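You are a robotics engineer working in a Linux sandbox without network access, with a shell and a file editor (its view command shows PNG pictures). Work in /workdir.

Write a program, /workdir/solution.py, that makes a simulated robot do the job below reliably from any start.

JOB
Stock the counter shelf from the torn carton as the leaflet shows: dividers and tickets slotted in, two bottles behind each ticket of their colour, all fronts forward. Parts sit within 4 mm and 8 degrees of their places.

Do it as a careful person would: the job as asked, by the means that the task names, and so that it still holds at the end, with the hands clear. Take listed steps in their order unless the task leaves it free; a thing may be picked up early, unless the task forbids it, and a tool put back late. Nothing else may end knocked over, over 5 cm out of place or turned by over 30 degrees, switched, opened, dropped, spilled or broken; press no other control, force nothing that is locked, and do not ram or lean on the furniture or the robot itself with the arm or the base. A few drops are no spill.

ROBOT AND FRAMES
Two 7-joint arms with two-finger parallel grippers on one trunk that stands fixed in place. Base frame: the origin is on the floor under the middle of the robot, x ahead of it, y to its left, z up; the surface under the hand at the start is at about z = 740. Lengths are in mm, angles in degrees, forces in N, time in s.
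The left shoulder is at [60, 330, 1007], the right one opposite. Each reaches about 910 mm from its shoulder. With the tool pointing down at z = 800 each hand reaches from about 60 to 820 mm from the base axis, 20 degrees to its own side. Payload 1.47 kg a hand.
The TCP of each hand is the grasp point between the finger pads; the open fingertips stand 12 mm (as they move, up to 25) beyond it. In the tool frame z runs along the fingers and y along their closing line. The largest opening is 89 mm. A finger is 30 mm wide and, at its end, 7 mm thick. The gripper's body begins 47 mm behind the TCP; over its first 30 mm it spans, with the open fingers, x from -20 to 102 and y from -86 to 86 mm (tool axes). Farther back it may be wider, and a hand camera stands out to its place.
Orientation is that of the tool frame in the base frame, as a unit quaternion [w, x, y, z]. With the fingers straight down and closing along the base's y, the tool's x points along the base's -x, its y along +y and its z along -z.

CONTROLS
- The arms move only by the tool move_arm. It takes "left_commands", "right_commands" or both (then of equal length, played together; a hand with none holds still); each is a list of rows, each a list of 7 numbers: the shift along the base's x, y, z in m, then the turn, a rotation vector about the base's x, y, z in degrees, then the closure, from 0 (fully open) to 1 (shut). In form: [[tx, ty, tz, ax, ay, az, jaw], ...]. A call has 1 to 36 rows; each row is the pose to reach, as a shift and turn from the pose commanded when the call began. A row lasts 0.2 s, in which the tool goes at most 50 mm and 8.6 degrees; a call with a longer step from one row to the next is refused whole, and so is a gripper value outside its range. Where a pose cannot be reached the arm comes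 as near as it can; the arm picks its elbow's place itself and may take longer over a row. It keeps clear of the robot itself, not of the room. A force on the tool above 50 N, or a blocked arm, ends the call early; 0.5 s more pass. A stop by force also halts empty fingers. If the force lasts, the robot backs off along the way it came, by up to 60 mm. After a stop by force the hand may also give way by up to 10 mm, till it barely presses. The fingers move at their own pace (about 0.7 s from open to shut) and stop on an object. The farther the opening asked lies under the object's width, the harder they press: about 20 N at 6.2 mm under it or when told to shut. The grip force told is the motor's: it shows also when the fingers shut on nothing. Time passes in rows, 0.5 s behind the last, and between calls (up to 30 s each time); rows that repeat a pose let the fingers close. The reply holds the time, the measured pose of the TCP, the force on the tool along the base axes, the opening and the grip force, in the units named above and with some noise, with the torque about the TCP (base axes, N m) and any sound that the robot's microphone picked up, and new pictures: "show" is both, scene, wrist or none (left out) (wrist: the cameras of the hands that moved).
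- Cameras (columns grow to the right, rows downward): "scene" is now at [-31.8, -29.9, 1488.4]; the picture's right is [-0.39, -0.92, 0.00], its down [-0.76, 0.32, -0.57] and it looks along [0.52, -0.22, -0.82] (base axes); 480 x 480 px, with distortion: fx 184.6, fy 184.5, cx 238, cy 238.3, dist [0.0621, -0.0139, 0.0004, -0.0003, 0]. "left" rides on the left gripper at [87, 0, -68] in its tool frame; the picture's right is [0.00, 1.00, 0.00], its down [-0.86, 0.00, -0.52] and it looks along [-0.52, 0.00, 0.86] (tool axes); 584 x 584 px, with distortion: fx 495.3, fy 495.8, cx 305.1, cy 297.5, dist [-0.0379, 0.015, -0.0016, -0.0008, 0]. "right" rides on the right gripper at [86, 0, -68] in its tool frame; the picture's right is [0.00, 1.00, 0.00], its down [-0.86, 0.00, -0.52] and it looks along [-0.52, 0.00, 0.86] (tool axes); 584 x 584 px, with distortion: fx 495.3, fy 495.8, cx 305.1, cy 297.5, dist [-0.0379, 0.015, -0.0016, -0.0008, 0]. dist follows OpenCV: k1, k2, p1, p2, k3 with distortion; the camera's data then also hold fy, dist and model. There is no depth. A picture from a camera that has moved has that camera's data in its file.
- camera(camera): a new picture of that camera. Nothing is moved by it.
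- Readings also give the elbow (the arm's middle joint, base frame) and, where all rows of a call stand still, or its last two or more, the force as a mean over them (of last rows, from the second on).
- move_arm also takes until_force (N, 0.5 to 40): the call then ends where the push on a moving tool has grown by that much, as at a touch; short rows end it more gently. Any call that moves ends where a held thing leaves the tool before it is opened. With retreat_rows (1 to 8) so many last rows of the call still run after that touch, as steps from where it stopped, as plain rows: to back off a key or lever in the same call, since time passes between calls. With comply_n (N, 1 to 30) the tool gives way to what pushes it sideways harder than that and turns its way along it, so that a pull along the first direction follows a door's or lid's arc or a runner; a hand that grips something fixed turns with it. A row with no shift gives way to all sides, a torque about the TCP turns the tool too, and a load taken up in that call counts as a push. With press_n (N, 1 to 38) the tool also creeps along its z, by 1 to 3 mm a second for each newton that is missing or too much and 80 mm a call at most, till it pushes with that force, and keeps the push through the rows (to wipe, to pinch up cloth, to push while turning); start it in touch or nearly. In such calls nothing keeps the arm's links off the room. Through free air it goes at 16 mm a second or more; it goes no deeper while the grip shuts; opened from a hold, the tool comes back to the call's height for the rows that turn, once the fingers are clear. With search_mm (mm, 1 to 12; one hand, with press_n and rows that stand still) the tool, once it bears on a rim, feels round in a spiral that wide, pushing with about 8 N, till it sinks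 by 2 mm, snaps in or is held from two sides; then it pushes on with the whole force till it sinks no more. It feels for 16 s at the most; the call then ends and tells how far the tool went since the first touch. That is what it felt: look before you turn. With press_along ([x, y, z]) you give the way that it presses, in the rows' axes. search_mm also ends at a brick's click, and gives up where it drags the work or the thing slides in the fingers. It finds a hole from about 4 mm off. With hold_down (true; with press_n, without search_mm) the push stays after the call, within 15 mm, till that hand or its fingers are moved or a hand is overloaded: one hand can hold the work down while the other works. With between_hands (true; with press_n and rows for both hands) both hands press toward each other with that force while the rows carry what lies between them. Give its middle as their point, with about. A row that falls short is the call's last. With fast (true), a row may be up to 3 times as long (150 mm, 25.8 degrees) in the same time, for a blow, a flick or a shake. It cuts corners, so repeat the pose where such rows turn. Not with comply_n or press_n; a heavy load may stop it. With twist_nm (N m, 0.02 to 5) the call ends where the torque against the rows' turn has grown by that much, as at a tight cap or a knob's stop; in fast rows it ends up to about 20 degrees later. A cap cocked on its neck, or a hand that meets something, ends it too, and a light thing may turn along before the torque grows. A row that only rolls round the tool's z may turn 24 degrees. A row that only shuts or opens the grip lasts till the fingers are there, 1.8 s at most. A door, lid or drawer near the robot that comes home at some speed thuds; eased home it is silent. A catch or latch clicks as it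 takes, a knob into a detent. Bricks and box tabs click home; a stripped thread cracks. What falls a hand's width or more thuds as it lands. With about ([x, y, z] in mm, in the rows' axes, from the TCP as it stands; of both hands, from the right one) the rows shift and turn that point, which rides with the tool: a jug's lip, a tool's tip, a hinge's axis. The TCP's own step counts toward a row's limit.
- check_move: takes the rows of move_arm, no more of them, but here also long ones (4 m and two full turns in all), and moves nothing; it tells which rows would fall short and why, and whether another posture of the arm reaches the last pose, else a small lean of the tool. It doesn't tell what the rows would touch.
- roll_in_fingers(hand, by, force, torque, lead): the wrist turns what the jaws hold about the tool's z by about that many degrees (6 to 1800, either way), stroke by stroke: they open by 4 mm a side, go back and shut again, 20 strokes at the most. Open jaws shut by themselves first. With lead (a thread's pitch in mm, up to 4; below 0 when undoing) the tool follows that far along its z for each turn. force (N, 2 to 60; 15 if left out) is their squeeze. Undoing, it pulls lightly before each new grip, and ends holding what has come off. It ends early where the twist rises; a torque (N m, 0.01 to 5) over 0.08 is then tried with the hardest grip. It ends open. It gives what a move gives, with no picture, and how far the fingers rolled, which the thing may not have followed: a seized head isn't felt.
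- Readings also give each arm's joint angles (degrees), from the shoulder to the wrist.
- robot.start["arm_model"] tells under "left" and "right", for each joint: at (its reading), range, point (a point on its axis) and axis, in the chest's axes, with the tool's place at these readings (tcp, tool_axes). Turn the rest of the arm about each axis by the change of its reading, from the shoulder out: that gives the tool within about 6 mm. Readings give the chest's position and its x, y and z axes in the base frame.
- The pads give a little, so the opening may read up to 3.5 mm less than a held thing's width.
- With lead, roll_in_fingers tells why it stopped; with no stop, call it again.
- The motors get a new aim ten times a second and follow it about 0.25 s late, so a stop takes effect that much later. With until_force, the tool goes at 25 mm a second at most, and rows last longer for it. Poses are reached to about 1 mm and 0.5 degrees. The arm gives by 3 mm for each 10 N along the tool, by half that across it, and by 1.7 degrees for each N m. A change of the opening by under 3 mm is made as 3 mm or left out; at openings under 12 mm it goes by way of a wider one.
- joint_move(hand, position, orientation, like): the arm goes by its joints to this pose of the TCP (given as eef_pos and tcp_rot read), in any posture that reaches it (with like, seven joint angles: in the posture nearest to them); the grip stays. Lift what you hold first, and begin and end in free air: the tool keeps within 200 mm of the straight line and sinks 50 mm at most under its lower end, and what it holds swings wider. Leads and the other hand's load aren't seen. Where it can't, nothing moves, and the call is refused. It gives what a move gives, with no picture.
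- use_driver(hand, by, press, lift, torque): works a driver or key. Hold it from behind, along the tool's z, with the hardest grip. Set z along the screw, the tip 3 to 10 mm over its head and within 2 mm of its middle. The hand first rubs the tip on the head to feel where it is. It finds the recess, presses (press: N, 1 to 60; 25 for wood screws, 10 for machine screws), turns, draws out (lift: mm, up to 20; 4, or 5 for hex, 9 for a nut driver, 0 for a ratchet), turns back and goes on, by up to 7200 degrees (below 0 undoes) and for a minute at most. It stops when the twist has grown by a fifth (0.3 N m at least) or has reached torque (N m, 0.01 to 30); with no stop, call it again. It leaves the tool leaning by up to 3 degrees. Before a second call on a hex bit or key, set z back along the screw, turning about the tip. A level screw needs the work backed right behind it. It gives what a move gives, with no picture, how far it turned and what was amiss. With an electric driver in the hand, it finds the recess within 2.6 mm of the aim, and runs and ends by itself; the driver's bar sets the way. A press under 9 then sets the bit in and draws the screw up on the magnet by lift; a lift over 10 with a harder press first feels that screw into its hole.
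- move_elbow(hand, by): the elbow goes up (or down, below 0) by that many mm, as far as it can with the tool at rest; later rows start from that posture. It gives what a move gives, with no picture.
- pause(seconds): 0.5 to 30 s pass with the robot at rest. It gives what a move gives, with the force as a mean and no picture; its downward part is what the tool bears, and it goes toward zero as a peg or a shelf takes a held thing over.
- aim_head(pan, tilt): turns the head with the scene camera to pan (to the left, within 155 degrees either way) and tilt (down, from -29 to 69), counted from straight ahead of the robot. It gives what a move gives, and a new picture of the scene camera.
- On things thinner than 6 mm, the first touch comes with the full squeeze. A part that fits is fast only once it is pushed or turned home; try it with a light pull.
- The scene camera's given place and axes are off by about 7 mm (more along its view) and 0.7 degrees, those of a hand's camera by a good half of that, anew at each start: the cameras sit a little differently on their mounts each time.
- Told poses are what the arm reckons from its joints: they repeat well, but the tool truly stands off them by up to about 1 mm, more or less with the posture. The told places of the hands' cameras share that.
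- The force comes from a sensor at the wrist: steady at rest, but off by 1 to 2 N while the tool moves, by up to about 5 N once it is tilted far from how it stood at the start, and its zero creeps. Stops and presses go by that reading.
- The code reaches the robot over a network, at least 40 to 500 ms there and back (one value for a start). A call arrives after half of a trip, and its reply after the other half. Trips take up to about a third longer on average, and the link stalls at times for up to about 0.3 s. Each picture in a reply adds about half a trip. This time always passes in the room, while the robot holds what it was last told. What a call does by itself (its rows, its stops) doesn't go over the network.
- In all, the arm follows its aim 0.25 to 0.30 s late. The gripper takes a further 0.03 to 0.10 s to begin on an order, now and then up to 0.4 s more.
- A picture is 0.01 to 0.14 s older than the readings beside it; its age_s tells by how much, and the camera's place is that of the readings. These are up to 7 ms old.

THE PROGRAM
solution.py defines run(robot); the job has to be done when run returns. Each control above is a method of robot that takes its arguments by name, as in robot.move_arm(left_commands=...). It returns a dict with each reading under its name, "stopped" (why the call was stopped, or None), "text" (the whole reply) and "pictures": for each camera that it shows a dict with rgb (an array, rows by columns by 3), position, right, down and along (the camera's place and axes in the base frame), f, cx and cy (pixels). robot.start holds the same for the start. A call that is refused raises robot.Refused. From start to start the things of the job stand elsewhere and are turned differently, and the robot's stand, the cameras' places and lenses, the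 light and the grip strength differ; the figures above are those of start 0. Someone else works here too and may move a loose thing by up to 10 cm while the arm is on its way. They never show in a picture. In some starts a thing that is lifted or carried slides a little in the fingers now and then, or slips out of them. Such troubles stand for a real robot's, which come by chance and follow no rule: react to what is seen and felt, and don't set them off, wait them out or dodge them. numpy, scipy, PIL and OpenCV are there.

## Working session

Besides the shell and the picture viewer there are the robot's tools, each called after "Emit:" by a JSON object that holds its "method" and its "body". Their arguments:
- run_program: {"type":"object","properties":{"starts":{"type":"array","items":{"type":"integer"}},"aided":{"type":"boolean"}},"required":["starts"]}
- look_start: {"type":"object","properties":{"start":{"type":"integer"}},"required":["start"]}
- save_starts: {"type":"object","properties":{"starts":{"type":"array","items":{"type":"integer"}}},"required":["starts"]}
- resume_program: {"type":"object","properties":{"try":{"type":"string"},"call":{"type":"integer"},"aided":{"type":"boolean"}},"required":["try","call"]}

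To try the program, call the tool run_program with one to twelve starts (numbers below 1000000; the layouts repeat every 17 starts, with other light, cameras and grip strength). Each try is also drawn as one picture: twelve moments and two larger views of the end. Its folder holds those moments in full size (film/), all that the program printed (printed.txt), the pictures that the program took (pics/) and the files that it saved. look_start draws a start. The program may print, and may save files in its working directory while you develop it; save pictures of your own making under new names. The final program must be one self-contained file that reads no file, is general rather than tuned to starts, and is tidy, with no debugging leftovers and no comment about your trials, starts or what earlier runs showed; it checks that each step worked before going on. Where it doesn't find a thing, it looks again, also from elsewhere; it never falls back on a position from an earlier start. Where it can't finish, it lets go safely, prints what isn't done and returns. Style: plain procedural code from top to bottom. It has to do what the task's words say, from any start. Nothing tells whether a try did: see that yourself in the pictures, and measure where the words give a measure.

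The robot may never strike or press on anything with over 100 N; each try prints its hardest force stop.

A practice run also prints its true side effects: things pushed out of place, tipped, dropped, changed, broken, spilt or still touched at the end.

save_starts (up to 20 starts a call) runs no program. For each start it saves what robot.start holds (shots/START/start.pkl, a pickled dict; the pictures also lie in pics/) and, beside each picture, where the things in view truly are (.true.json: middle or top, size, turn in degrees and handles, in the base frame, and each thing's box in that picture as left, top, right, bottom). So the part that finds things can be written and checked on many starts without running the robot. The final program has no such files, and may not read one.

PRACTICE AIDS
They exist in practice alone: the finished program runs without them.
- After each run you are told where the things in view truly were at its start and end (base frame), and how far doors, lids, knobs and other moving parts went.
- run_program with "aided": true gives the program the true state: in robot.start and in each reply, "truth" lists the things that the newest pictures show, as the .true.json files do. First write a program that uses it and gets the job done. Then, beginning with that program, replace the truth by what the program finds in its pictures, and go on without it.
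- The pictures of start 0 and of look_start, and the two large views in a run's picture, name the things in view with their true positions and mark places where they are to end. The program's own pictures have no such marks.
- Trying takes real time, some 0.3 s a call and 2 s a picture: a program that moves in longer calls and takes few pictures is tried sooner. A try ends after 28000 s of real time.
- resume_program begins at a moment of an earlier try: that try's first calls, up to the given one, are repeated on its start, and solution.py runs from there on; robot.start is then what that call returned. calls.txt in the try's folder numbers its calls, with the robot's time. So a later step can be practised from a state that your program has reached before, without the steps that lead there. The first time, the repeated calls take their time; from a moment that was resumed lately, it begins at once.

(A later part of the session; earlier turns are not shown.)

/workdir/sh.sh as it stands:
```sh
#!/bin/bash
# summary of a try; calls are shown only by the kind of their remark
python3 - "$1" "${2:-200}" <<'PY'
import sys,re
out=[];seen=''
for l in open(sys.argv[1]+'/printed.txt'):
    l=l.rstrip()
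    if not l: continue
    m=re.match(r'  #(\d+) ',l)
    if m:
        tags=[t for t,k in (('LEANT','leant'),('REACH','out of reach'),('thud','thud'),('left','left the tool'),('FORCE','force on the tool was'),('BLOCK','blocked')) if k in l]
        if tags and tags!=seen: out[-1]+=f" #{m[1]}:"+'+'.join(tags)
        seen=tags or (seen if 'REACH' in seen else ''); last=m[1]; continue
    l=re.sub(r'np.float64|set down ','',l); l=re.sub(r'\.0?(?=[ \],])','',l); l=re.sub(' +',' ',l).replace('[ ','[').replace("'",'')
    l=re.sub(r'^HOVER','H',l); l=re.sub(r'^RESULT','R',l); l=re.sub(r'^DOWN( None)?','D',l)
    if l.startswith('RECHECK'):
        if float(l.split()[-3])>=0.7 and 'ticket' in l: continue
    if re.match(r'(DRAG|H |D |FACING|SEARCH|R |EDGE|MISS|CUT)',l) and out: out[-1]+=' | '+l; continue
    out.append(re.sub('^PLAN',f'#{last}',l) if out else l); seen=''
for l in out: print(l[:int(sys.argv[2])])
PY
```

```bash
cd /workdir && cat src/h_planning.py src/i_handling.py
```

```text
# ------------------------------------------------------------------ choosing a grip

HOVER = 80.0
TICKET_DROP = 7.0  # the fingers do not fit beside a ticket's slot, so it is let go this far above its seat
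FAIR_COST = {"divider": 35, "ticket": 20, "bottle": 34}
ROOM = ((1, 7, 11), (2, 9, 7), (4, 14, 3), (6, 20, 0))  # margin round the fingers, their opening beyond the part, cost
PADS = {  # closing axis, middle of the pads on the part (x, z), cost
    "bottle": [(Y, 0, z, cost) for z, cost in ((87, 0), (95, 1), (75, 3), (102, 5), (110, 11), (122, 18), (137, 26))]
    + [(X, 0, z, cost) for z, cost in ((75, 25), (87, 26), (60, 26), (100, 30), (40, 34), (120, 40))],
    "divider": [(Y, x, z, abs(x) / 2 + abs(z - 30) / 2) for x in (0, -20, 20, -45, 45, -62, 62) for z in (30, 38, 46, 18, 56, 2)]
    + [(Z, x, 29, 30 + abs(x) / 3) for x in (0, -15, 15, -30, 30, -42, 42)],
    "ticket": [(Y, x, z, abs(x) / 2 + min(2 * abs(z - 33), 24)) for x in (0, -12, 12, -25, 25) for z in (31, 33, 35, 37, 40, 42, 21, 10, 0)]
    + [(X, 0, z, 30 + abs(z - 28) / 2) for z in (28, 21, 35, 14, 7)] + [(Z, x, 21, 34 + abs(x) / 2) for x in (0, -9, 9, -17, 17)],
}
# How far below the middle of a lying part the fingers reach when they take it by its sides, and the cost.
DEPTHS = {"bottle": ((11, 0), (5, 6)), "divider": ((4, 0), (1, 4)), "ticket": ((4, 0), (1, 4))}


def width_at(part, axis, height):
    mesh = part["shape"]["mesh"][1:-1]
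    if axis[2]:
        return part["shape"]["height"]
    return 2 * np.interp(height + np.array([-12, 0, 12]), mesh[:, 0, 2], (mesh @ axis).max(1)).max()


def grips(part):
    """The ways to take the part from above.

    Each has the tool's pose on the part once it is held (grip) and before the fingers have
    turned it straight (entry), the part's width between the pads and the gap needed to get there.
    """
    found, up = [], part["pose"][2, :3]
    lying = abs(up[1]) > 0.6
    for axis, x, z, cost in PADS[part["kind"]]:
        width, by_faces = width_at(part, axis, z), bool(axis[1])
        twists = (0,)
        if part["kind"] == "bottle":
            twists = (0, -15, 15, -30, 30) if by_faces and tilt_of(up) < 1 else (0, -25, 25) if abs(up[2]) < 0.15 else twists
        depths = DEPTHS[part["kind"]] if lying and not by_faces else ((np.inf, 0),) * (by_faces or part["kind"] == "bottle")
        if abs(axis @ up) > 0.9:
            continue
        ways = [turn(axis, angle) @ (-Y if axis[2] else -Z) for angle in range(-180, 180, 5)]
        for way, flip, twist, (depth, shallowness) in itertools.product([way for way in ways if tilt_of(Z * -(way @ up)) < 66], (-1, 1), twists, depths):
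            rotation = np.transpose([cross(flip * axis, way), flip * axis, way])
            excess = max(0, 12 * abs(way[1]) + 14 * abs(rotation[1, 0]) - depth)
            grip = frame((x, excess * np.sign(up[1]), z) + way * (12 - fingertip(width)), rotation)
            found.append(dict(cost=cost + abs(twist) + shallowness + (tilt_of(Z * -(way @ up)) / 12) ** 2, grip=grip,
                              entry=turned_about(grip, turn(up, twist), Z * z), width=width, gap=width + abs(twist) * 0.75,
                              exact=by_faces and not twist, edgewise=not by_faces and part["kind"] != "bottle"))
    return found


def effort_at(pose, rise, choice, maps):
    """How awkward it is to come to the pose along the fingers, to open them there and to rise from it, and how far they may open."""
    best = (np.inf, None)
    if not (reachable(pose) and reachable(pose @ frame(-Z * HOVER)) and reachable(shifted(pose, Z * rise))):
        return best
    strain = max(0, 280 - stretch(pose)) / 10 + max(0, abs(yaw_and_swing(pose)[0] - azimuth(pose[:3, 3]) + 168) - 110) / 8
    for (_, extra, tightness), heights in zip(ROOM, maps):
        opened = round(min(choice["gap"] + extra, WIDE_OPEN))
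        if any(headroom(pose @ frame(-Z * back), hand_points(jaws), heights) < 0.8
               for back, jaws in ((0, opened), (0, round(choice["width"])), (HOVER / 2, opened), (HOVER, opened))):
            break
        best = (strain + tightness, opened)
    return best


def plan_for(part, goals, exact, ignored=()):
    """The cheapest way to take the part to one of the goals (cost, pose), or None. After setbacks, chance has a say among the goals."""
    choices = [choice for choice in grips(part) if choice["exact"] or not exact]
    if not goals or not choices:
        return None
    heights = relief(others(part, *ignored))
    maps = [widened(heights, margin) for margin, _, _ in ROOM]
    body, palm = grown(part["shape"]["boxes"], 3), skin_of(PALM_BOXES[:3], 10)
    drop = TICKET_DROP if exact and part["kind"] == "ticket" and not is_near(part, goals[0][1]) else 0
    leans = np.degrees(np.arccos(np.clip(-np.array([choice["grip"][:3, 2] for choice in choices]) @ np.array([pose[2, :3] for _, pose in goals]).T, -1, 1)))
    costs = np.add.outer([choice["cost"] for choice in choices], [cost for cost, _ in goals]) + (leans / 12) ** 2
    costs[leans >= (50 if exact else 66)] = np.inf
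    costs += world["random"].uniform(0, 10 * min(part["setbacks"], 2), len(goals))
    best, least = None, np.inf
    for i, j in zip(*np.unravel_index(costs.argsort(axis=None, kind="stable"), costs.shape)):
        choice, goal = choices[i], goals[j][1]
        if costs[i, j] >= least:
            break
        if "opened" not in choice:
            choice["effort"], choice["opened"] = effort_at(part["pose"] @ choice["entry"], 30, choice, maps)
            choice["effort"] += np.inf if choice["opened"] and within(apply(choice["grip"], palm), body).any() else 0
        if costs[i, j] + choice["effort"] < least:
            target = shifted(goal @ choice["grip"], Z * drop)
            effort, released = effort_at(target, 90, choice, maps)
            if costs[i, j] + choice["effort"] + effort < least:
                least = costs[i, j] + choice["effort"] + effort
                best = dict(choice, cost=least, released=released, goal=goal, target=target)
    return best


def parking_spots(part, room):
    """A few free spots on the table, each with its cost: well within reach, away from shelf and rack and from where the part was in the way."""
    spots = lattice(np.arange(TABLE_FRONT + 50 + room, 720, 20), np.arange(-800, 0, 20), [table_height()]).reshape(-1, 3)
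    span = np.linalg.norm((spots - SHOULDER)[:, :2], axis=1)
    heights, fixtures = relief(others(part)), relief([world["shelf"], world["rack"]])
    costs = np.linalg.norm(spots - middle_of(part), axis=1) / 80 + np.maximum(0, 380 - span) / 20
    for margin, cost, relevant in ((room, np.inf, heights), (room + 25, 6, heights), (90, 8, fixtures), (130, 3, fixtures)):
        costs[height_at(widened(relevant, margin), spots) > table_height() + 1] += cost
    for spot in part["shunned"]:
        costs[np.linalg.norm((spots - spot)[:, :2], axis=1) < 100] += 20
    costs[(span > 650) | (apply(inverse(world["shelf"]["pose"]), spots)[:, 1] < WALLS[1] + 130)] = np.inf
    return [(costs[i], spots[i]) for i in np.argsort(costs)[:25:5]]


def standing_goals(part, quarter_turns=(0,)):
    """Where the part can be stood and taken up again: a bottle on the table, a plate in a free socket of the rack."""
    if part["kind"] == "bottle":
        return [(cost + abs(heading(yaw)[1]), standing(*spot, yaw)) for cost, spot in parking_spots(part, 45) for yaw in range(0, 360, 30)]
    half_width, _, half_height = part["shape"]["boxes"][0, 4]
    stances = [frame(Z * (half_width if quarters else half_height), turn(Z, yaw) @ turn(Y, 90 * quarters)) @ frame(-Z * half_height)
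               for quarters in quarter_turns for yaw in (0, 180)]
    return [(max(0, np.linalg.norm((socket[:3, 3] - SHOULDER)[:2]) - 660) / 5, socket @ stance) for socket in free_sockets(part) for stance in stances]


def lying_goals(part):
    """Where the part can be laid on the table: on a face or, a bottle, on its narrow side. The side that is up now stays up."""
    half, up = (corners(part["shape"]["boxes"]).max((0, 1)) * (1, 1, 0.5)), part["pose"][2, :3]
    stances = [frame(Z * half[1], turn(X, np.copysign(90, up[1])))]
    if part["kind"] == "bottle" and abs(up[0]) > 0.5:
        stances.append(frame(Z * half[0], turn(Y, np.copysign(90, -up[0]))))
    return [(cost, standing(*spot, yaw) @ stance @ frame(-Z * half[2]))
            for cost, spot in parking_spots(part, 42 if part["kind"] == "ticket" else 80)[:3:2] for stance in stances for yaw in range(0, 360, 45)]


def leading_to(part, goals, further):
    """Those of the goals from which one of the further goals can be reached, with that move's cost added."""
    plans = [plan_for(dict(part, pose=pose), further, False, [part] + parts("bottle")) for _, pose in goals]
    return [(cost + plan["cost"], pose) for (cost, pose), plan in zip(goals, plans) if plan]


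def can_lift(part, pose):
    """Whether the part could be gripped at this pose, once the bottles are out of the way."""
    return plan_for(dict(part, pose=pose), [(0, shifted(pose, Z * 10))], False, [part] + parts("bottle")) is not None


def stages(part, place):
    """The goals for the part's next move, best first: its place, else stances from which it can be gripped better.

    Each comes with whether it is the place itself, and the cost from which the next ones are preferred.
    """
    direct = place is not None and part["faced"]
    if direct:
        yield goals_at(place, part), True, np.inf if is_near(part, place["pose"]) else FAIR_COST[part["kind"]] + 15 * part["moves"]
    goals = standing_goals(part)
    yield goals, False, np.inf
    if direct:
        yield goals_at(place, part), True, np.inf
    if not can_lift(part, part["pose"]):
        return
    if part["kind"] != "bottle":
        stances = standing_goals(part, (-1, 1))
        on_end = leading_to(part, stances, goals)
        yield on_end, False, np.inf
        yield leading_to(part, [stance for stance in stances if not any(stance[1] is pose for _, pose in on_end)], on_end), False, np.inf
        goals = goals + [(cost + 40, pose) for cost, pose in on_end]
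    yield leading_to(part, lying_goals(part), goals), False, np.inf


def ways_out(part, heights):
    """The straight shifts by which a fallen part can slide to a more open spot within reach, best first."""
    middle, skin = middle_of(part), skin_of(placed(grown(part["shape"]["boxes"], -1.5), part["pose"]), 6)
    room = cv2.distanceTransform(np.uint8(heights < floor_under(middle) + 10), cv2.DIST_L2, 3)

    def merit(shift):
        x, y, _ = middle + shift
        to_wall = apply(inverse(world["shelf"]["pose"]), middle + shift)[1] - WALLS[1]
        return min(height_at(room, middle + shift), to_wall, x - TABLE_FRONT, 125) - max(0, np.hypot(x - SHOULDER[0], y - SHOULDER[1]) - 640)

    def caught(shift):
        return np.sum(height_at(heights, skin + shift) > skin[:, 2] + 1)

    ways = []
    for way in range(0, 360, 10):
        shifts = list(itertools.takewhile(lambda shift: caught(shift) <= caught(0), np.outer(np.arange(5, 250, 5), heading(way))))
        ways += [max(shifts[4:], key=lambda shift: merit(shift) - np.linalg.norm(shift) / 12)] if shifts[4:] else []
    return sorted(ways, key=lambda shift: np.linalg.norm(shift) / 12 - merit(shift))


def stroke_for(part, shift, pushing, heights):
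    """The pose from which the shut fingers can slide the part by the shift, pressed on top of it or pushing from behind. None if there is none."""
    own, near, way, points = relief([part]), widened(heights, 3), unit(shift), hand_points(0)
    spots = apply(part["pose"], np.outer((0.47, 0.3, 0.65, 0.12, 0.88), Z) * part["shape"]["height"])
    spots[:, 2] = height_at(widened(own, 3), spots)
    beside = widened(own, 18) > table_height()
    for _ in range(100 * pushing):
        spots -= np.outer(height_at(beside, spots), way)
    for spot, lean, yaw in itertools.product(spots, (0, 15, 30, 45, 60), range(0, 360, 15)):
        start = frame(spot, turn(heading(azimuth(spot) - 90), lean) @ tool_rotation(azimuth(spot) - 180 + wrapped(yaw))) @ frame(-Z * fingertip(0))
        path = [shifted(start, Z * 50)] + [shifted(start, shift * t) for t in np.linspace(0, 1, 8)]
        room = min(headroom(pose, points, near) for pose in path) if all(map(reachable, path)) else -np.inf
        if not pushing and room > 0.5:
            return start
        if pushing and room > 0:
            start = shifted(start, Z * (1.5 - room))
            if headroom(start, points, own) > 0 and headroom(shifted(start, way * 20), points, own) < -2.5 and reachable(start):
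                return start
    return None


def nudge_plan(part):
    """A stroke that may free a fallen part: toward the open, best to where it can be gripped, else any short one. None was tried from here before."""
    heights, middle = relief(others(part)), middle_of(part)
    shifts = sorted(ways_out(part, heights)[:12], key=lambda shift: not can_lift(part, shifted(part["pose"], shift)))
    shifts += [35 * heading(way) for way in world["random"].permutation(range(0, 360, 30))]
    for shift, pushing in itertools.product(shifts, (False, True)):
        if not any(np.linalg.norm(middle - place) < 12 and unit(shift) @ way > 0.8 and pushing == pushed for place, way, pushed in part["nudges"]):
            start = stroke_for(part, shift, pushing, heights)
            if start is not None:
                return start, shift, pushing
    return None


def shelf_places():
    """What goes where, with the leaflet's step: dividers, tickets, back row, front row."""
    steps = [[("divider", None, standing(0, y, SHELF_FLOOR, 0)) for y in DIVIDER_SLOTS[::-1]],
             [("ticket", colour, standing(TICKET_SLOT[0], y, TICKET_SLOT[1], -90)) for colour, y in LANES.items()]]
    steps += [[("bottle", colour, standing(x, y, SHELF_FLOOR, -90)) for colour, y in LANES.items()] for x in BOTTLE_ROWS]
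    return [dict(step=step, kind=kind, colour=colour, pose=world["shelf"]["pose"] @ pose, tries=0)
            for step, spots in enumerate(steps) for kind, colour, pose in spots]


def offset_from(part, place):
    """How far the part is from the place, in distance and angle. A divider may stand either way round."""
    middle = frame(Z * part["shape"]["height"] / 2)
    turns = (0, 180) if part["kind"] == "divider" else (0,)
    return min((difference(part["pose"] @ standing(0, 0, 0, yaw) @ middle, place["pose"] @ middle) for yaw in turns), key=lambda pair: pair[1])


def goals_at(place, part):
    """Where to set the part down for this place.

    A bottle may be set down short of its place, where the one behind it leaves the fingers more room, and be eased back later.
    """
    if place["kind"] == "divider":
        return [(0, place["pose"] @ standing(0, 0, 0, yaw)) for yaw in (0, 180)]
    if place["kind"] == "ticket":
        return [(0, place["pose"])]
    shorts = (0,) if is_near(part, place["pose"]) else (0, 4, 8, 11)
    return [(min(short, 4 + short / 4), place["pose"] @ frame(-Y * short)) for short in shorts]


def is_near(part, pose):
    """Whether the part can be eased into the pose without being lifted out."""
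    distance, angle = difference(part["pose"], pose)
    if part["kind"] == "bottle":
        return distance < 18 and angle < 30 and tilt_of(part["pose"][:3, 2]) < 1
    return distance < 4 and angle < 14


# ------------------------------------------------------------------ handling

def withdraw(width):
    """Open the fingers, draw them back and rise over everything."""
    move([], width, hold=3)
    back = commanded_pose() @ frame(-Z * HOVER)
    high = shifted(back, Z * max(0, table_height() + 225 - back[2, 3]))
    move([eased(pose, pose[:3, 3]) for pose in [back] + between(back, high)], step=27)


def take(part, plan):
    """Grip the part, after a last look from just over it. False if it is not held."""
    if travel(part["pose"] @ plan["entry"] @ frame(-Z * HOVER), plan["opened"]):
        return False
    view = snapshot()
    part["views"].append(view)
    refit(part, part["views"])
    print("HOVER", round(edge_support(part, [view]), 2))
    part["doubted"] = edge_support(part, [view]) < 0.45 and not part["doubted"]
    if part["doubted"]:
        return False
    entry = part["pose"] @ plan["entry"]
    growth = fingertip(plan["width"]) - fingertip(plan["opened"])
    move([entry @ frame(-Z * HOVER), entry @ frame(Z * (growth + 3) * plan["edgewise"])], step=4, until_force=3 if plan["edgewise"] else 5)
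    depth = (inverse(entry) @ measured_pose())[2, 3]
    if plan["edgewise"] and depth > -4:
        # The fingertips have found what the plate lies on. They grow longer as they shut, so they back off by that much.
        deeper = frame(Z * (depth - growth))
        plan.update(grip=plan["grip"] @ deeper, target=plan["target"] @ deeper)
        move([entry @ deeper])
        print("EDGE", round(depth - growth, 1))
    if depth > -4:
        move([], 0, hold=3, **(dict(comply_n=8) if plan["edgewise"] else {}))
        if max(0.8, plan["width"] - 5) < opening() < plan["gap"] + 4:
            part["grip"] = plan["grip"]
            return True
    print("MISS", round(depth, 1), opening())
    withdraw(plan["opened"])
    return False


def lower(part, target):
    """Carry the held part over the target and let it down until it stands. Returns None, or what went amiss."""
    heights = widened(relief(others(part)), 8)
    rise = 32 - headroom(target, skin_of(placed(part["shape"]["boxes"], inverse(part["grip"])), 8), heights)
    clear_of_wall = -3 * world["shelf"]["pose"][:3, 0] * (part["kind"] == "divider")
    trouble = travel(shifted(target, Z * rise + clear_of_wall), load=part)
    if trouble:
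        return trouble
    path = [shifted(target, shift) for shift in (Z * rise + clear_of_wall, Z * min(rise, 48) + clear_of_wall, Z * min(rise, 48))]
    trouble = move(path + [shifted(target, -Z * (0 if part["kind"] == "ticket" else 4))], step=3, until_force=4)
    early = measured_pose()[2, 3] - target[2, 3]
    print("DOWN", trouble, round(early, 1))
    if trouble == "touch" and early > (40 if part["kind"] == "bottle" else 2):
        trouble = move([], press_n=8, search_mm=7, press_along=[0, 0, -1])
        early = measured_pose()[2, 3] - target[2, 3]
        print("SEARCH", trouble, round(early, 1))
    return "lost" if trouble == "lost" else "caught" if early > 40 else None


def nudge(part, start, shift, pushing):
    """Slide a fallen part by the shift with the shut fingers, pushing it gently or pressing lightly on top of it."""
    part["nudges"].append((middle_of(part), unit(shift), pushing))
    move([], 0, hold=3)
    if not travel(shifted(start, Z * 50), 0):
        touched = move([shifted(start, -Z * (0 if pushing else 14))], step=3, until_force=3) == "touch"
        if pushing:
            above = shifted(commanded_pose(), Z * 2 * touched)
            move([above, shifted(above, shift)], step=3, until_force=8)
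        elif touched:
            move([shifted(commanded_pose(), shift)], step=5, press_n=6, press_along=[0, 0, -1], until_force=15)
        part.update(pose=shifted(part["pose"], (measured_pose() - start)[:3, 3] * (1, 1, 0)), moves=part["moves"] + 1)
        free = shifted(commanded_pose(), -unit(shift) * 4 * pushing)
        move([free] + [eased(pose, pose[:3, 3]) for pose in between(free, shifted(free, Z * 200))], step=27)
    part["views"] = []


def transfer(part, plan):
    """Move the part as planned. Returns "missed", "lost", "put back" or "set down"."""
    if not take(part, plan):
        return "missed"
    source, target = commanded_pose(), plan["target"]
    near = is_near(part, plan["goal"])
    if near:
        trouble = move([shifted(source, Z), shifted(target, Z), target], step=2, until_force=10)
    else:
        trouble = lower(part, target)
    put_back = trouble in ("caught", "short", "touch")
    if put_back:
        trouble = lower(part, source)
        plan = dict(plan, goal=source @ inverse(plan["grip"]), released=plan["opened"])
    part["pose"] = (measured_pose() @ inverse(plan["grip"])) if trouble == "lost" else plan["goal"]
    by_body = plan["exact"] and plan["grip"][2, 3] < 130
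    unslid = trouble is None and abs(measured_pose()[2, 3] - target[2, 3]) < 2
    part.update(views=[], moves=part["moves"] + 1, squared=unslid and (by_body or part["squared"]), leeway=near * min(part["leeway"] + 0.2, 1))
    withdraw(plan["released"])
    return "lost" if trouble == "lost" else "put back" if put_back else "set down"
```

```bash
cd /workdir && cat src/y_run.py dev_head.py
```

```text
# ------------------------------------------------------------------ the job

MOST_TRIES = 24
KINDS = ("divider", "ticket", "bottle")


def suits(part, place):
    return (part["kind"], part["colour"]) == (place["kind"], place["colour"])


def sits_at(part, place):
    """Whether the part is in the place.

    The aim is well inside the tolerance. The part's leeway widens it with each correction, and fully once the part has passed.
    A ticket gets more, as its slot lets it lean by over 7 degrees but never by 8.
    """
    if not (suits(part, place) and part["faced"]):
        return False
    distance, angle = offset_from(part, place)
    return distance < 2.1 + 1.2 * part["leeway"] and angle < 4.3 + (4.7 if part["kind"] == "ticket" else 2.7) * part["leeway"]


def open_places():
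    return [place for place in world["places"] if not any(sits_at(part, place) for part in parts(*KINDS))]


def is_loose(part):
    return not any(sits_at(part, place) for place in world["places"])


def forget(part):
    """Give up the part's pose, and note where it was last."""
    world["mishap"] = middle_of(part)
    part.update(pose=None, last_pose=part["pose"], faced=False, evidence=0.0, squared=False, views=[], leeway=0.0)


def recheck(views):
    """See that each part is still where it was. One that seems to have moved is inspected, and forgotten if it is gone."""
    for part in parts(*KINDS):
        before = part["pose"]
        if before is None:
            continue
        score = refit(part, showing(part, views))
        distance, angle = offset_from(part, dict(pose=before))
        print("RECHECK", part["kind"], part["colour"], round(score, 2), round(distance, 1), round(angle, 1)) if score < SURE or distance > 1.8 or angle > 6 else None
        if score >= SURE and distance < 1.8 and angle < 6:
            part["pose"] = before
        elif score >= SURE and is_loose(part) and not part["views"] and not part["moves"]:
            continue
        elif not inspect(part):
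            forget(part)


def take_stock(spot):
    """Look round the spot and over the whole table, check what is known, and search for all that is missing."""
    spot = np.r_[spot[:2], table_height() + 30]
    views = look_from([viewpoint(spot, yaw, 25, 400) for yaw in azimuth(spot) - np.array([255, 180, 105, 30])]) + overview()
    fit_carton(views)
    recheck(views)
    missing = [part for part in parts(*KINDS) if part["pose"] is None]
    find_bottles(views)
    for part in missing:
        if part["kind"] != "bottle":
            search_plate(part, views, spot)
        part["setbacks"] += part["pose"] is None
    world["mishap"] = None
    print("STOCK", [(p["kind"], p["colour"], None if p["pose"] is None else (middle_of(p).round().tolist(), round(tilt_of(p["pose"][:3, 2])))) for p in missing])


def blocker_of(part, goals, exact, plan, movable):
    """One of the movable parts without which this part would be much easier to move, or None."""
    ends = np.array([middle_of(part), goals[0][1][:3, 3]])[:, :2]
    gaps = [np.linalg.norm(ends - middle_of(other)[:2], axis=1).min() for other in movable]
    near = [movable[i] for i in np.argsort(gaps) if gaps[i] < 220][:4]
    for count in range(1, len(near) + 1):
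        easier = plan_for(part, goals, exact, near[:count])
        if easier and (plan is None or easier["cost"] < plan["cost"] - 12):
            return near[count - 1]
    return None


def advance(part, place=None, depth=0):
    """One move that brings the part to its place, or to where it can be gripped better, or another part out of its way."""
    if not part["views"] and not inspect(part):
        return forget(part)
    if place and sits_at(part, place):
        return
    bottles = [other for other in others(part) if other["kind"] == "bottle"]
    for movable, choices in zip(([bottle for bottle in bottles if is_loose(bottle)], bottles), itertools.tee(stages(part, place))):
        for goals, exact, limit in choices:
            plan = plan_for(part, goals, exact)
            blocker = blocker_of(part, goals, exact, plan, movable) if goals and depth < 2 and (plan is None or plan["cost"] > 12) else None
            if blocker and (plan is None or not blocker["setbacks"]):
                blocker["shunned"].append(middle_of(blocker))
                advance(blocker, None, depth + 1)
                part.update(views=[], setbacks=part["setbacks"] + (blocker["setbacks"] > 0))
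                return
            if plan and plan["cost"] < limit:
                print("PLAN", part["kind"], part["colour"], exact, round(plan["cost"], 1), plan["grip"][:3, 3].round(), "lean", round(tilt_of(-(part["pose"] @ plan["entry"])[:3, 2])), round(tilt_of(-(plan["goal"] @ plan["grip"])[:3, 2])), plan["opened"], plan["released"], plan["goal"][:3, 3].round())
                outcome = transfer(part, plan)
                part["setbacks"] = part["setbacks"] + 1 if outcome in ("missed", "put back") and not part["doubted"] else 0
                if outcome == "lost" or not inspect(part):
                    print("RESULT lost")
                    return forget(part)
                print("RESULT", outcome, part["faced"], np.round(offset_from(part, place), 1) if place else "")
                return
    print("NOPLAN", part["kind"], part["colour"], middle_of(part).round(), len(_LOG))
    part.update(views=[], setbacks=part["setbacks"] + 1)
    stroke = nudge_plan(part) if tilt_of(part["pose"][:3, 2]) > 20 and part["setbacks"] > 1 else None
    if stroke:
        print("DRAG", stroke[0][:3, 3].round(), round(tilt_of(-stroke[0][:3, 2])), stroke[1].round(), stroke[2])
        nudge(part, *stroke)
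        if not inspect(part):
            forget(part)
        print("RESULT", None if part["pose"] is None else middle_of(part).round())


def next_job():
    """The next place and the part for it. Within a step of the leaflet, a part that gives trouble waits for the others."""
    jobs = [(place["step"], part["setbacks"], number, np.inf if part["pose"] is None else offset_from(part, place)[0], place, part)
            for number, place in enumerate(open_places()) for part in parts(*KINDS) if suits(part, place) and is_loose(part)]
    return min(jobs, key=lambda job: job[:4])[4:]


def stock_shelf():
    """Fill the open places. False if one of them has to be given up."""
    while open_places():
        place, part = next_job()
        place["tries"] += 1
        if place["tries"] > MOST_TRIES:
            return False
        if world["mishap"] is not None:
            take_stock(world["mishap"])
        elif part["pose"] is None:
            take_stock((world["carton"]["pose"] if part["last_pose"] is None else part["last_pose"])[:3, 3])
        else:
            advance(part, place)
            if sits_at(part, place):
                part["leeway"] = 1.0
    return True


def review():
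    """Look at the stocked shelf from all round and check each part anew."""
    shelf = world["shelf"]["pose"]
    sides = ((-60, -30), (60, -20), (0, -90), (0, -170), (0, -260))
    recheck(look_from([viewpoint(apply(shelf, (-20, y, 80)), yaw, 40, 380) for y, yaw in sides]))


def finish():
    """Stock the shelf until a review finds all in place, and tell what had to be given up."""
    while stock_shelf():
        review()
        if not open_places():
            break
    for place in open_places():
        print("Not done:", place["colour"] or "a", place["kind"], "is not in its place.")


def run(robot):
    world.update(robot=robot, reply=robot.start, arm=robot.start["arm_model"]["right"], jaw=0.0, mount=np.eye(4), zeros=np.zeros(7),
                 casts=[], places=[], mishap=None)
    world.update({kind: new_thing(kind, None) for kind in MARKS}, aim=told_pose())
    world["things"] = [world[kind] for kind in MARKS] + [new_thing(kind, None) for kind in ["divider"] * 3 + ["ticket"] * 4]
    world["things"] += [new_thing("bottle", None, colour) for colour in LANES for _ in range(2)]
    stow_left_arm()
    views = find_fixtures()
    close_views = calibrate() if views else None
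    if not close_views:
        print("Nothing is done: the shelf, the rack, the carton or the leaflet was not found.")
        return
    read_tickets(close_views)
    fit_carton(views + close_views)
    find_bottles(views + close_views)
    world["places"] = shelf_places()
    finish()

# ---- development wrapper
import pickle as _pk, time as _tm, traceback as _tb
_LOG = []
class _Rec:
    def __init__(s, r):
        s._r = r; s.start = r.start; s.Refused = r.Refused; s._keep('start', {}, r.start)
    def _keep(s, name, kw, rep):
        d = dict(rep)
        d['pictures'] = {k: {**p, 'rgb': cv2.imencode('.png', p['rgb'])[1]} for k, p in rep.get('pictures', {}).items()}
        d['state'] = ([(t['kind'], t['colour'], t['pose'], t['faced']) for t in world.get('things', [])], world.get('mount'), world.get('aim')); d['zeros'] = world.get('zeros')
        _LOG.append((name, kw, d))
    def __getattr__(s, name):
        def f(**kw):
            try: rep = getattr(s._r, name)(**kw)
            except s.Refused as e:
                _LOG.append((name, kw, {'refused': str(e)})); print('  REFUSED', name, e); raise
            s._keep(name, kw, rep)
            if 'right_eef_pos' in rep:
                ex = [l[:230].replace('the force on the tool changed by as much as was asked', 'TOUCH').split('; the commanded pose now')[0] for l in rep['text'].split('\n') if not l.startswith(('left_', 'right_', 'chest', 'head', 'time_s', 'right joints', 'stops so far'))]
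                print(f"  #{len(_LOG)-1} t{rep['time_s']} {name[:5]} {rep['right_eef_pos']} w{rep['right_gripper_width']} F{rep['right_wrist_force']} j{np.round(rep['right_joint angles']).astype(int).tolist()}", 'PIC' if rep.get('pictures') else '', ex or '')
            elif name == 'check_move' and 'short' in rep['text']: print('  check', rep['text'][:200])
            return rep
        return f
_run = run
def run(robot):
    t = _tm.process_time()
    try: _run(_Rec(robot))
    except Exception: print('CRASH', _tb.format_exc())
    _pk.dump(_LOG, open('log.pkl', 'wb')); print('CPU', round(_tm.process_time() - t)); print('\n' * 3000)
```

Emit:
{"method": "run_program", "body": {"starts": [132,133,134,135,136,137]}}

```text
start 132: the program ran to its end; ended at 1494 s after 496 calls; force stops 0; side effects: none; picture: runs/032_start132/film.png
truly, at the start (base frame, mm): shelf divider middle [585.0, 200.0, 777.0], turned -90.0 degrees; shelf divider middle [585.0, 158.0, 777.0], turned -90.0 degrees; shelf divider middle [585.0, 116.0, 777.0], turned -90.0 degrees; shelf ticket middle [560.0, 28.0, 769.0], turned -90.0 degrees; travel shampoo middle [314.0, -384.0, 807.0], turned 7.0 degrees; travel shampoo middle [712.0, -482.0, 812.0], turned -32.0 degrees; shelf ticket middle [660.0, 28.0, 769.0], turned -90.0 degrees; travel shampoo middle [626.0, -597.0, 812.0], turned -166.0 degrees; travel shampoo middle [583.0, -435.0, 812.0], turned 134.0 degrees; shelf ticket middle [510.0, 28.0, 769.0], turned -90.0 degrees; travel shampoo middle [540.0, -586.0, 812.0], turned 172.0 degrees; travel shampoo middle [709.0, -583.0, 812.0], turned 15.0 degrees; shelf ticket middle [610.0, 28.0, 769.0], turned -90.0 degrees; travel shampoo middle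 [704.0, -307.0, 807.0], turned -42.0 degrees; travel shampoo middle [319.0, -561.0, 807.0], turned 85.0 degrees
truly, at the end (base frame, mm): shelf divider middle [566.0, -270.0, 799.0], turned -90.0 degrees; shelf divider middle [565.0, -200.0, 799.0], turned -90.0 degrees; shelf divider middle [565.0, -130.0, 799.0], turned -90.0 degrees; shelf ticket middle [489.0, -96.0, 781.0], turned -90.0 degrees; travel shampoo middle [588.0, -95.0, 837.0], turned -95.0 degrees; travel shampoo middle [542.0, -95.0, 837.0], turned -85.0 degrees; shelf ticket middle [489.0, -165.0, 781.0], turned -90.0 degrees; travel shampoo middle [543.0, -165.0, 837.0], turned -88.0 degrees; travel shampoo middle [587.0, -165.0, 837.0], turned -89.0 degrees; shelf ticket middle [489.0, -235.0, 781.0], turned -90.0 degrees; travel shampoo middle [587.0, -236.0, 837.0], turned -90.0 degrees; travel shampoo middle [543.0, -235.0, 837.0], turned -91.0 degrees; shelf ticket middle [489.0, -304.0, 781.0], turned -90.0 degrees; travel shampoo middle [588.0, -306.0, 837.0], turned -90.0 degrees; travel shampoo middle [542.0, -306.0, 837.0], turned -90.0 degrees; torn carton middle [629.0, -520.0, 782.0], turned -90.0 degrees

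start 133: the program ran to its end; ended at 2347 s after 790 calls; force stops 0; side effects: none; picture: runs/032_start133/film.png
truly, at the start (base frame, mm): shelf divider middle [585.0, 150.0, 777.0], turned -90.0 degrees; shelf divider middle [585.0, 108.0, 777.0], turned -90.0 degrees; shelf divider middle [585.0, 66.0, 777.0], turned -90.0 degrees; shelf ticket middle [560.0, -22.0, 769.0], turned -90.0 degrees; travel shampoo middle [739.0, -309.0, 807.0], turned -47.0 degrees; travel shampoo middle [635.0, -675.0, 812.0], turned 156.0 degrees; shelf ticket middle [660.0, -22.0, 769.0], turned -90.0 degrees; travel shampoo middle [679.0, -393.0, 807.0], turned 31.0 degrees; travel shampoo middle [453.0, -377.0, 807.0], turned 63.0 degrees; shelf ticket middle [510.0, -22.0, 769.0], turned -90.0 degrees; travel shampoo middle [342.0, -443.0, 807.0], turned -136.0 degrees; travel shampoo middle [522.0, -646.0, 812.0], turned -103.0 degrees; shelf ticket middle [610.0, -22.0, 769.0], turned -90.0 degrees; travel shampoo middle [741.0, -481.0, 807.0], turned 126.0 degrees; travel shampoo middle [429.0, -691.0, 807.0], turned -173.0 degrees
truly, at the end (base frame, mm): shelf divider middle [565.0, -250.0, 799.0], turned -90.0 degrees; shelf divider middle [565.0, -320.0, 799.0], turned 90.0 degrees; shelf divider middle [566.0, -180.0, 799.0], turned -90.0 degrees; shelf ticket middle [490.0, -145.0, 781.0], turned -90.0 degrees; travel shampoo middle [543.0, -145.0, 837.0], turned -90.0 degrees; travel shampoo middle [588.0, -144.0, 837.0], turned -95.0 degrees; shelf ticket middle [489.0, -215.0, 781.0], turned -90.0 degrees; travel shampoo middle [588.0, -215.0, 837.0], turned -93.0 degrees; travel shampoo middle [542.0, -215.0, 837.0], turned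 -90.0 degrees; shelf ticket middle [489.0, -285.0, 781.0], turned -90.0 degrees; travel shampoo middle [589.0, -285.0, 837.0], turned -90.0 degrees; travel shampoo middle [543.0, -285.0, 837.0], turned -93.0 degrees; shelf ticket middle [489.0, -355.0, 781.0], turned -90.0 degrees; travel shampoo middle [543.0, -354.0, 837.0], turned -90.0 degrees; travel shampoo middle [588.0, -356.0, 837.0], turned -91.0 degrees; torn carton middle [602.0, -572.0, 782.0], turned -90.0 degrees

start 134: the program ran to its end; ended at 1999 s after 701 calls; force stops 0; side effects: none; picture: runs/032_start134/film.png
truly, at the start (base frame, mm): shelf divider middle [585.0, 150.0, 777.0], turned -90.0 degrees; shelf divider middle [585.0, 108.0, 777.0], turned -90.0 degrees; shelf divider middle [585.0, 66.0, 777.0], turned -90.0 degrees; shelf ticket middle [560.0, -22.0, 769.0], turned -90.0 degrees; travel shampoo middle [290.0, -434.0, 807.0], turned -89.0 degrees; travel shampoo middle [770.0, -612.0, 807.0], turned 88.0 degrees; shelf ticket middle [660.0, -22.0, 769.0], turned -90.0 degrees; travel shampoo middle [523.0, -577.0, 812.0], turned 142.0 degrees; travel shampoo middle [621.0, -669.0, 812.0], turned -175.0 degrees; shelf ticket middle [510.0, -22.0, 769.0], turned -90.0 degrees; travel shampoo middle [421.0, -715.0, 807.0], turned 150.0 degrees; travel shampoo middle [412.0, -473.0, 807.0], turned -166.0 degrees; shelf ticket middle [610.0, -22.0, 769.0], turned -90.0 degrees; travel shampoo middle [703.0, -363.0, 807.0], turned -117.0 degrees; travel shampoo middle [671.0, -495.0, 812.0], turned -82.0 degrees
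truly, at the end (base frame, mm): shelf divider middle [566.0, -320.0, 799.0], turned -90.0 degrees; shelf divider middle [564.0, -250.0, 799.0], turned -90.0 degrees; shelf divider middle [566.0, -180.0, 799.0], turned -90.0 degrees; shelf ticket middle [489.0, -144.0, 781.0], turned -90.0 degrees; travel shampoo middle [588.0, -145.0, 837.0], turned -94.0 degrees; travel shampoo middle [542.0, -145.0, 837.0], turned -90.0 degrees; shelf ticket middle [489.0, -215.0, 781.0], turned -90.0 degrees; travel shampoo middle [588.0, -214.0, 837.0], turned -92.0 degrees; travel shampoo middle [542.0, -215.0, 837.0], turned -88.0 degrees; shelf ticket middle [489.0, -285.0, 781.0], turned -89.0 degrees; travel shampoo middle [542.0, -284.0, 837.0], turned -90.0 degrees; travel shampoo middle [588.0, -285.0, 837.0], turned -89.0 degrees; shelf ticket middle [489.0, -355.0, 781.0], turned -90.0 degrees; travel shampoo middle [588.0, -355.0, 837.0], turned -90.0 degrees; travel shampoo middle [543.0, -355.0, 837.0], turned -95.0 degrees; torn carton middle [601.0, -574.0, 782.0], turned -90.0 degrees

start 135: the program ran to its end; ended at 1551 s after 507 calls; force stops 0; side effects: none; picture: runs/032_start135/film.png
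truly, at the start (base frame, mm): shelf divider middle [585.0, 100.0, 777.0], turned -90.0 degrees; shelf divider middle [585.0, 58.0, 777.0], turned -90.0 degrees; shelf divider middle [585.0, 16.0, 777.0], turned -90.0 degrees; shelf ticket middle [560.0, -72.0, 769.0], turned -90.0 degrees; travel shampoo middle [704.0, -366.0, 807.0], turned -131.0 degrees; shelf ticket middle [660.0, -72.0, 769.0], turned -90.0 degrees; travel shampoo middle [508.0, -828.0, 807.0], turned 178.0 degrees; travel shampoo middle [699.0, -444.0, 807.0], turned 12.0 degrees; shelf ticket middle [510.0, -72.0, 769.0], turned -90.0 degrees; travel shampoo middle [584.0, -599.0, 812.0], turned -102.0 degrees; travel shampoo middle [685.0, -664.0, 812.0], turned -100.0 degrees; shelf ticket middle [610.0, -72.0, 769.0], turned -90.0 degrees; travel shampoo middle [432.0, -330.0, 807.0], turned -67.0 degrees; travel shampoo middle [418.0, -817.0, 807.0], turned -92.0 degrees
truly, at the end (base frame, mm): shelf divider middle [566.0, -370.0, 799.0], turned -90.0 degrees; shelf divider middle [564.0, -300.0, 799.0], turned -90.0 degrees; shelf divider middle [565.0, -230.0, 799.0], turned -90.0 degrees; shelf ticket middle [489.0, -195.0, 781.0], turned -90.0 degrees; travel shampoo middle [587.0, -194.0, 837.0], turned -90.0 degrees; travel shampoo middle [542.0, -195.0, 837.0], turned -88.0 degrees; shelf ticket middle [489.0, -265.0, 781.0], turned -90.0 degrees; travel shampoo middle [543.0, -265.0, 837.0], turned -87.0 degrees; travel shampoo middle [587.0, -267.0, 837.0], turned -91.0 degrees; shelf ticket middle [489.0, -334.0, 781.0], turned -90.0 degrees; travel shampoo middle [587.0, -334.0, 837.0], turned -90.0 degrees; travel shampoo middle [543.0, -335.0, 837.0], turned -93.0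 degrees; shelf ticket middle [489.0, -405.0, 781.0], turned -90.0 degrees; travel shampoo middle [588.0, -405.0, 837.0], turned -91.0 degrees; travel shampoo middle [543.0, -406.0, 837.0], turned -90.0 degrees; torn carton middle [601.0, -624.0, 782.0], turned -90.0 degrees

start 136: the program ran to its end; ended at 1906 s after 661 calls; force stops 0; side effects: none; picture: runs/032_start136/film.png
truly, at the start (base frame, mm): shelf divider middle [635.0, 100.0, 777.0], turned -90.0 degrees; shelf divider middle [635.0, 58.0, 777.0], turned -90.0 degrees; shelf divider middle [635.0, 16.0, 777.0], turned -90.0 degrees; shelf ticket middle [610.0, -72.0, 769.0], turned -90.0 degrees; travel shampoo middle [506.0, -285.0, 807.0], turned 62.0 degrees; travel shampoo middle [727.0, -694.0, 812.0], turned 70.0 degrees; shelf ticket middle [710.0, -72.0, 769.0], turned -90.0 degrees; travel shampoo middle [865.0, -655.0, 807.0], turned -164.0 degrees; travel shampoo middle [474.0, -391.0, 807.0], turned -68.0 degrees; shelf ticket middle [560.0, -72.0, 769.0], turned -90.0 degrees; travel shampoo middle [425.0, -643.0, 807.0], turned -69.0 degrees; travel shampoo middle [731.0, -535.0, 812.0], turned -154.0 degrees; shelf ticket middle [660.0, -72.0, 769.0], turned -90.0 degrees; travel shampoo middle [749.0, -258.0, 807.0], turned -73.0 degrees; travel shampoo middle [451.0, -485.0, 807.0], turned -135.0 degrees
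truly, at the end (base frame, mm): shelf divider middle [616.0, -370.0, 799.0], turned -90.0 degrees; shelf divider middle [616.0, -300.0, 799.0], turned -90.0 degrees; shelf divider middle [615.0, -230.0, 799.0], turned -90.0 degrees; shelf ticket middle [539.0, -195.0, 781.0], turned -90.0 degrees; travel shampoo middle [637.0, -195.0, 837.0], turned -89.0 degrees; travel shampoo middle [592.0, -195.0, 837.0], turned -88.0 degrees; shelf ticket middle [539.0, -265.0, 781.0], turned -90.0 degrees; travel shampoo middle [592.0, -264.0, 837.0], turned -89.0 degrees; travel shampoo middle [637.0, -265.0, 837.0], turned -92.0 degrees; shelf ticket middle [539.0, -335.0, 781.0], turned -90.0 degrees; travel shampoo middle [593.0, -336.0, 837.0], turned -90.0 degrees; travel shampoo middle [638.0, -335.0, 837.0], turned -90.0 degrees; shelf ticket middle [539.0, -404.0, 781.0], turned -90.0 degrees; travel shampoo middle [638.0, -404.0, 837.0], turned -90.0 degrees; travel shampoo middle [592.0, -404.0, 837.0], turned -89.0 degrees; torn carton middle [651.0, -624.0, 782.0], turned -90.0 degrees

start 137: the program ran to its end; ended at 1806 s after 632 calls; force stops 0; side effects: none; picture: runs/032_start137/film.png
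truly, at the start (base frame, mm): shelf divider middle [585.0, 150.0, 777.0], turned -90.0 degrees; shelf divider middle [585.0, 108.0, 777.0], turned -90.0 degrees; shelf divider middle [585.0, 66.0, 777.0], turned -90.0 degrees; shelf ticket middle [560.0, -22.0, 769.0], turned -90.0 degrees; travel shampoo middle [709.0, -374.0, 807.0], turned 167.0 degrees; travel shampoo middle [574.0, -609.0, 812.0], turned 27.0 degrees; shelf ticket middle [660.0, -22.0, 769.0], turned -90.0 degrees; travel shampoo middle [503.0, -425.0, 808.0], turned 31.0 degrees; travel shampoo middle [377.0, -513.0, 807.0], turned 56.0 degrees; shelf ticket middle [510.0, -22.0, 769.0], turned -90.0 degrees; travel shampoo middle [834.0, -491.0, 807.0], turned -31.0 degrees; travel shampoo middle [658.0, -642.0, 812.0], turned 106.0 degrees; shelf ticket middle [610.0, -22.0, 769.0], turned -90.0 degrees; travel shampoo middle [696.0, -294.0, 807.0], turned -118.0 degrees; travel shampoo middle [680.0, -213.0, 807.0], turned -85.0 degrees; torn carton middle [593.0, -577.0, 782.0], turned -91.0 degrees
truly, at the end (base frame, mm): shelf divider middle [565.0, -319.0, 799.0], turned -90.0 degrees; shelf divider middle [564.0, -250.0, 799.0], turned -90.0 degrees; shelf divider middle [565.0, -179.0, 799.0], turned -90.0 degrees; shelf ticket middle [489.0, -145.0, 781.0], turned -90.0 degrees; travel shampoo middle [588.0, -143.0, 837.0], turned -90.0 degrees; travel shampoo middle [543.0, -145.0, 837.0], turned -89.0 degrees; shelf ticket middle [489.0, -215.0, 781.0], turned -90.0 degrees; travel shampoo middle [543.0, -215.0, 837.0], turned -91.0 degrees; travel shampoo middle [588.0, -215.0, 837.0], turned -90.0 degrees; shelf ticket middle [489.0, -285.0, 781.0], turned -91.0 degrees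; travel shampoo middle [587.0, -286.0, 837.0], turned -91.0 degrees; travel shampoo middle [542.0, -284.0, 837.0], turned -90.0 degrees; shelf ticket middle [489.0, -355.0, 781.0], turned -90.0 degrees; travel shampoo middle [587.0, -354.0, 837.0], turned -89.0 degrees; travel shampoo middle [542.0, -354.0, 837.0], turned -88.0 degrees
```

```bash
cd /workdir; ./sh.sh runs/032_start133 170 | head -70
```

```text
CAL 14 0.88 [0 -0.09 -0.02 0 -0 0.03 0 ] [565.6 -251.1 739.7] [586.3 48.8 739.7]
#66 divider None True 0 [0 0 43] lean 0 0 24 24 [566 -181 770] | H 0.85 | D touch -0.2 | R True [0.4 0.3]
#87 divider None True 0 [0 0 43] lean 1 0 24 24 [566 -251 770] | H 0.9 #93:left | R lost
RECHECK divider None 0.92 4.3 10.6
STOCK [(divider, None, ([604, 101, 762], 75))]
NOPLAN divider None [604 101 763] 143
#147 divider None True 6.8 [-3 -0 42] lean 18 15 18 24 [566 -251 770] | H 0.91 | D touch 0.0 | R True [0.5 0.3]
NOPLAN divider None [604 101 763] 170 | DRAG [604 100 790] 0 [-225 0 0] False | R [447 103 747]
#179 divider None False 117.8 [5 -21 29] lean 25 60 78 78 [615 107 814] | H 0.92 | EDGE 1.7 | D touch 1.7 | R True [439.5 90.3]
#194 divider None True 34.3 [6 -0 41] lean 60 30 24 24 [565 -321 770] | H 0.84 | D touch 16.1 | SEARCH touch 8.1 | R True [8.4 7.2]
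#213 divider None True 0.2 [1 0 43] lean 2 5 24 24 [565 -321 770] | H 0.87 #219:left | R lost
STOCK [(divider, None, ([565, -319, 799], 5))]
#266 divider None True 0.2 [0 -0 43] lean 5 0 24 24 [565 -321 770] | H 0.68 | R True [0.4 0.5]
#285 ticket pink True 0 [0 -0 46] lean 1 0 24 24 [490 -146 760] | H 0.81 | D touch 2.4 | SEARCH short -2.7 | R True [0.6 0.5]
#306 ticket yellow True 0 [0 0 46] lean 1 0 24 24 [490 -216 760] | H 0.81 | D touch 1.7 | R True [0.6 0.5]
#328 ticket blue True 0 [0 -0 46] lean 1 0 24 24 [490 -286 760] | H 0.81 | D 0.3 | R True [0.4 0.3]
#354 bottle yellow False 2.5 [0 0 100] lean 0 0 51 51 [400 -560 740] | H 0.59 | D touch 0.7 | R True
#374 ticket black True 0 [0 0 46] lean 0 0 24 24 [489 -356 760] | H 0.74 | D 0.5 | R True [0.8 0.3]
#396 bottle pink True 1.3 [0 0 100] lean 0 0 51 51 [588 -146 770] | H 0.66 #402:left | R lost
STOCK [(bottle, pink, ([741, -366, 755], 91))]
#455 bottle black False 12.7 [1 0 115] lean 5 5 50 50 [340 -60 740] | H 0.51 | D touch 5.4 | R True
#481 bottle yellow False 8.2 [1 0 99] lean 5 5 51 51 [340 -160 740] | H 0.53 | D touch -0.4 | R True
#501 bottle pink False 84.8 [0 -21 47] lean 40 50 65 71 [340 -640 740] | H 0.79 | MISS -27.6 64.8 | R missed False [279.8 143.1]
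#519 bottle pink True 1 [0 0 108] lean 0 0 51 51 [588 -146 770] | H 0.66 #525:left | R lost
RECHECK bottle blue 0.82 2 3.5
STOCK [(bottle, pink, ([639, -675, 813], 0))]
#573 bottle pink True 1 [0 0 108] lean 0 0 51 51 [588 -146 770] | H 0.68 | D touch 0.4 | R True [0.9 0 ]
#587 bottle yellow True 0.9 [1 0 99] lean 5 5 51 51 [588 -216 770] | H 0.46 | D touch 1.3 | R True [0.5 0 ]
#607 bottle blue True 3.1 [-2 0 99] lean 10 10 51 51 [588 -286 770] | H 0.71 | D touch 6.3 | R True [0.3 0.8]
#627 bottle black True 0 [0 0 100] lean 0 0 51 51 [588 -356 770] | H 0.57 | D touch -0.6 | R True [1 0]
#641 bottle yellow True 15.5 [0 0 108] lean 0 0 51 40 [532 -216 770] | H 0.73 | D touch 0.5 | FACING 0.73 | R True [9.5 0 ]
#655 bottle yellow True 29 [0 0 150] lean 0 0 45 39 [543 -216 770] | H 0.8 | R True [0.8 0 ]
#674 bottle blue True 18.8 [0 0 108] lean 0 0 51 38 [532 -286 770] | H 0.68 | D touch 6.2 | R True [11 0.2]
#689 bottle blue True 29 [0 0 150] lean 0 0 45 39 [543 -286 770] | H 0.74 | R True [0.4 0.2]
#703 bottle black True 18.8 [0 0 108] lean 0 0 51 38 [532 -356 770] | H 0.64 | D touch 0.9 | R True [11.2 0 ]
#717 bottle black True 29 [0 0 150] lean 0 0 45 39 [543 -356 770] | H 0.56 | R True [0.1 0 ]
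#730 bottle pink False 74.4 [0 -22 80] lean 26 65 67 67 [400 -560 740] | H 0.8 | D touch 1.7 | R True [437.2 89.3]
#746 bottle pink True 14.8 [0 0 108] lean 0 0 51 40 [532 -146 770] | H 0.71 | D touch 0.6 | R True [10.2 0 ]
#760 bottle pink True 29 [0 0 150] lean 0 0 45 39 [543 -146 770] | H 0.8 | R True [0.5 0 ]
RECHECK bottle blue 0.87 0.5 8.1
CPU 204
```

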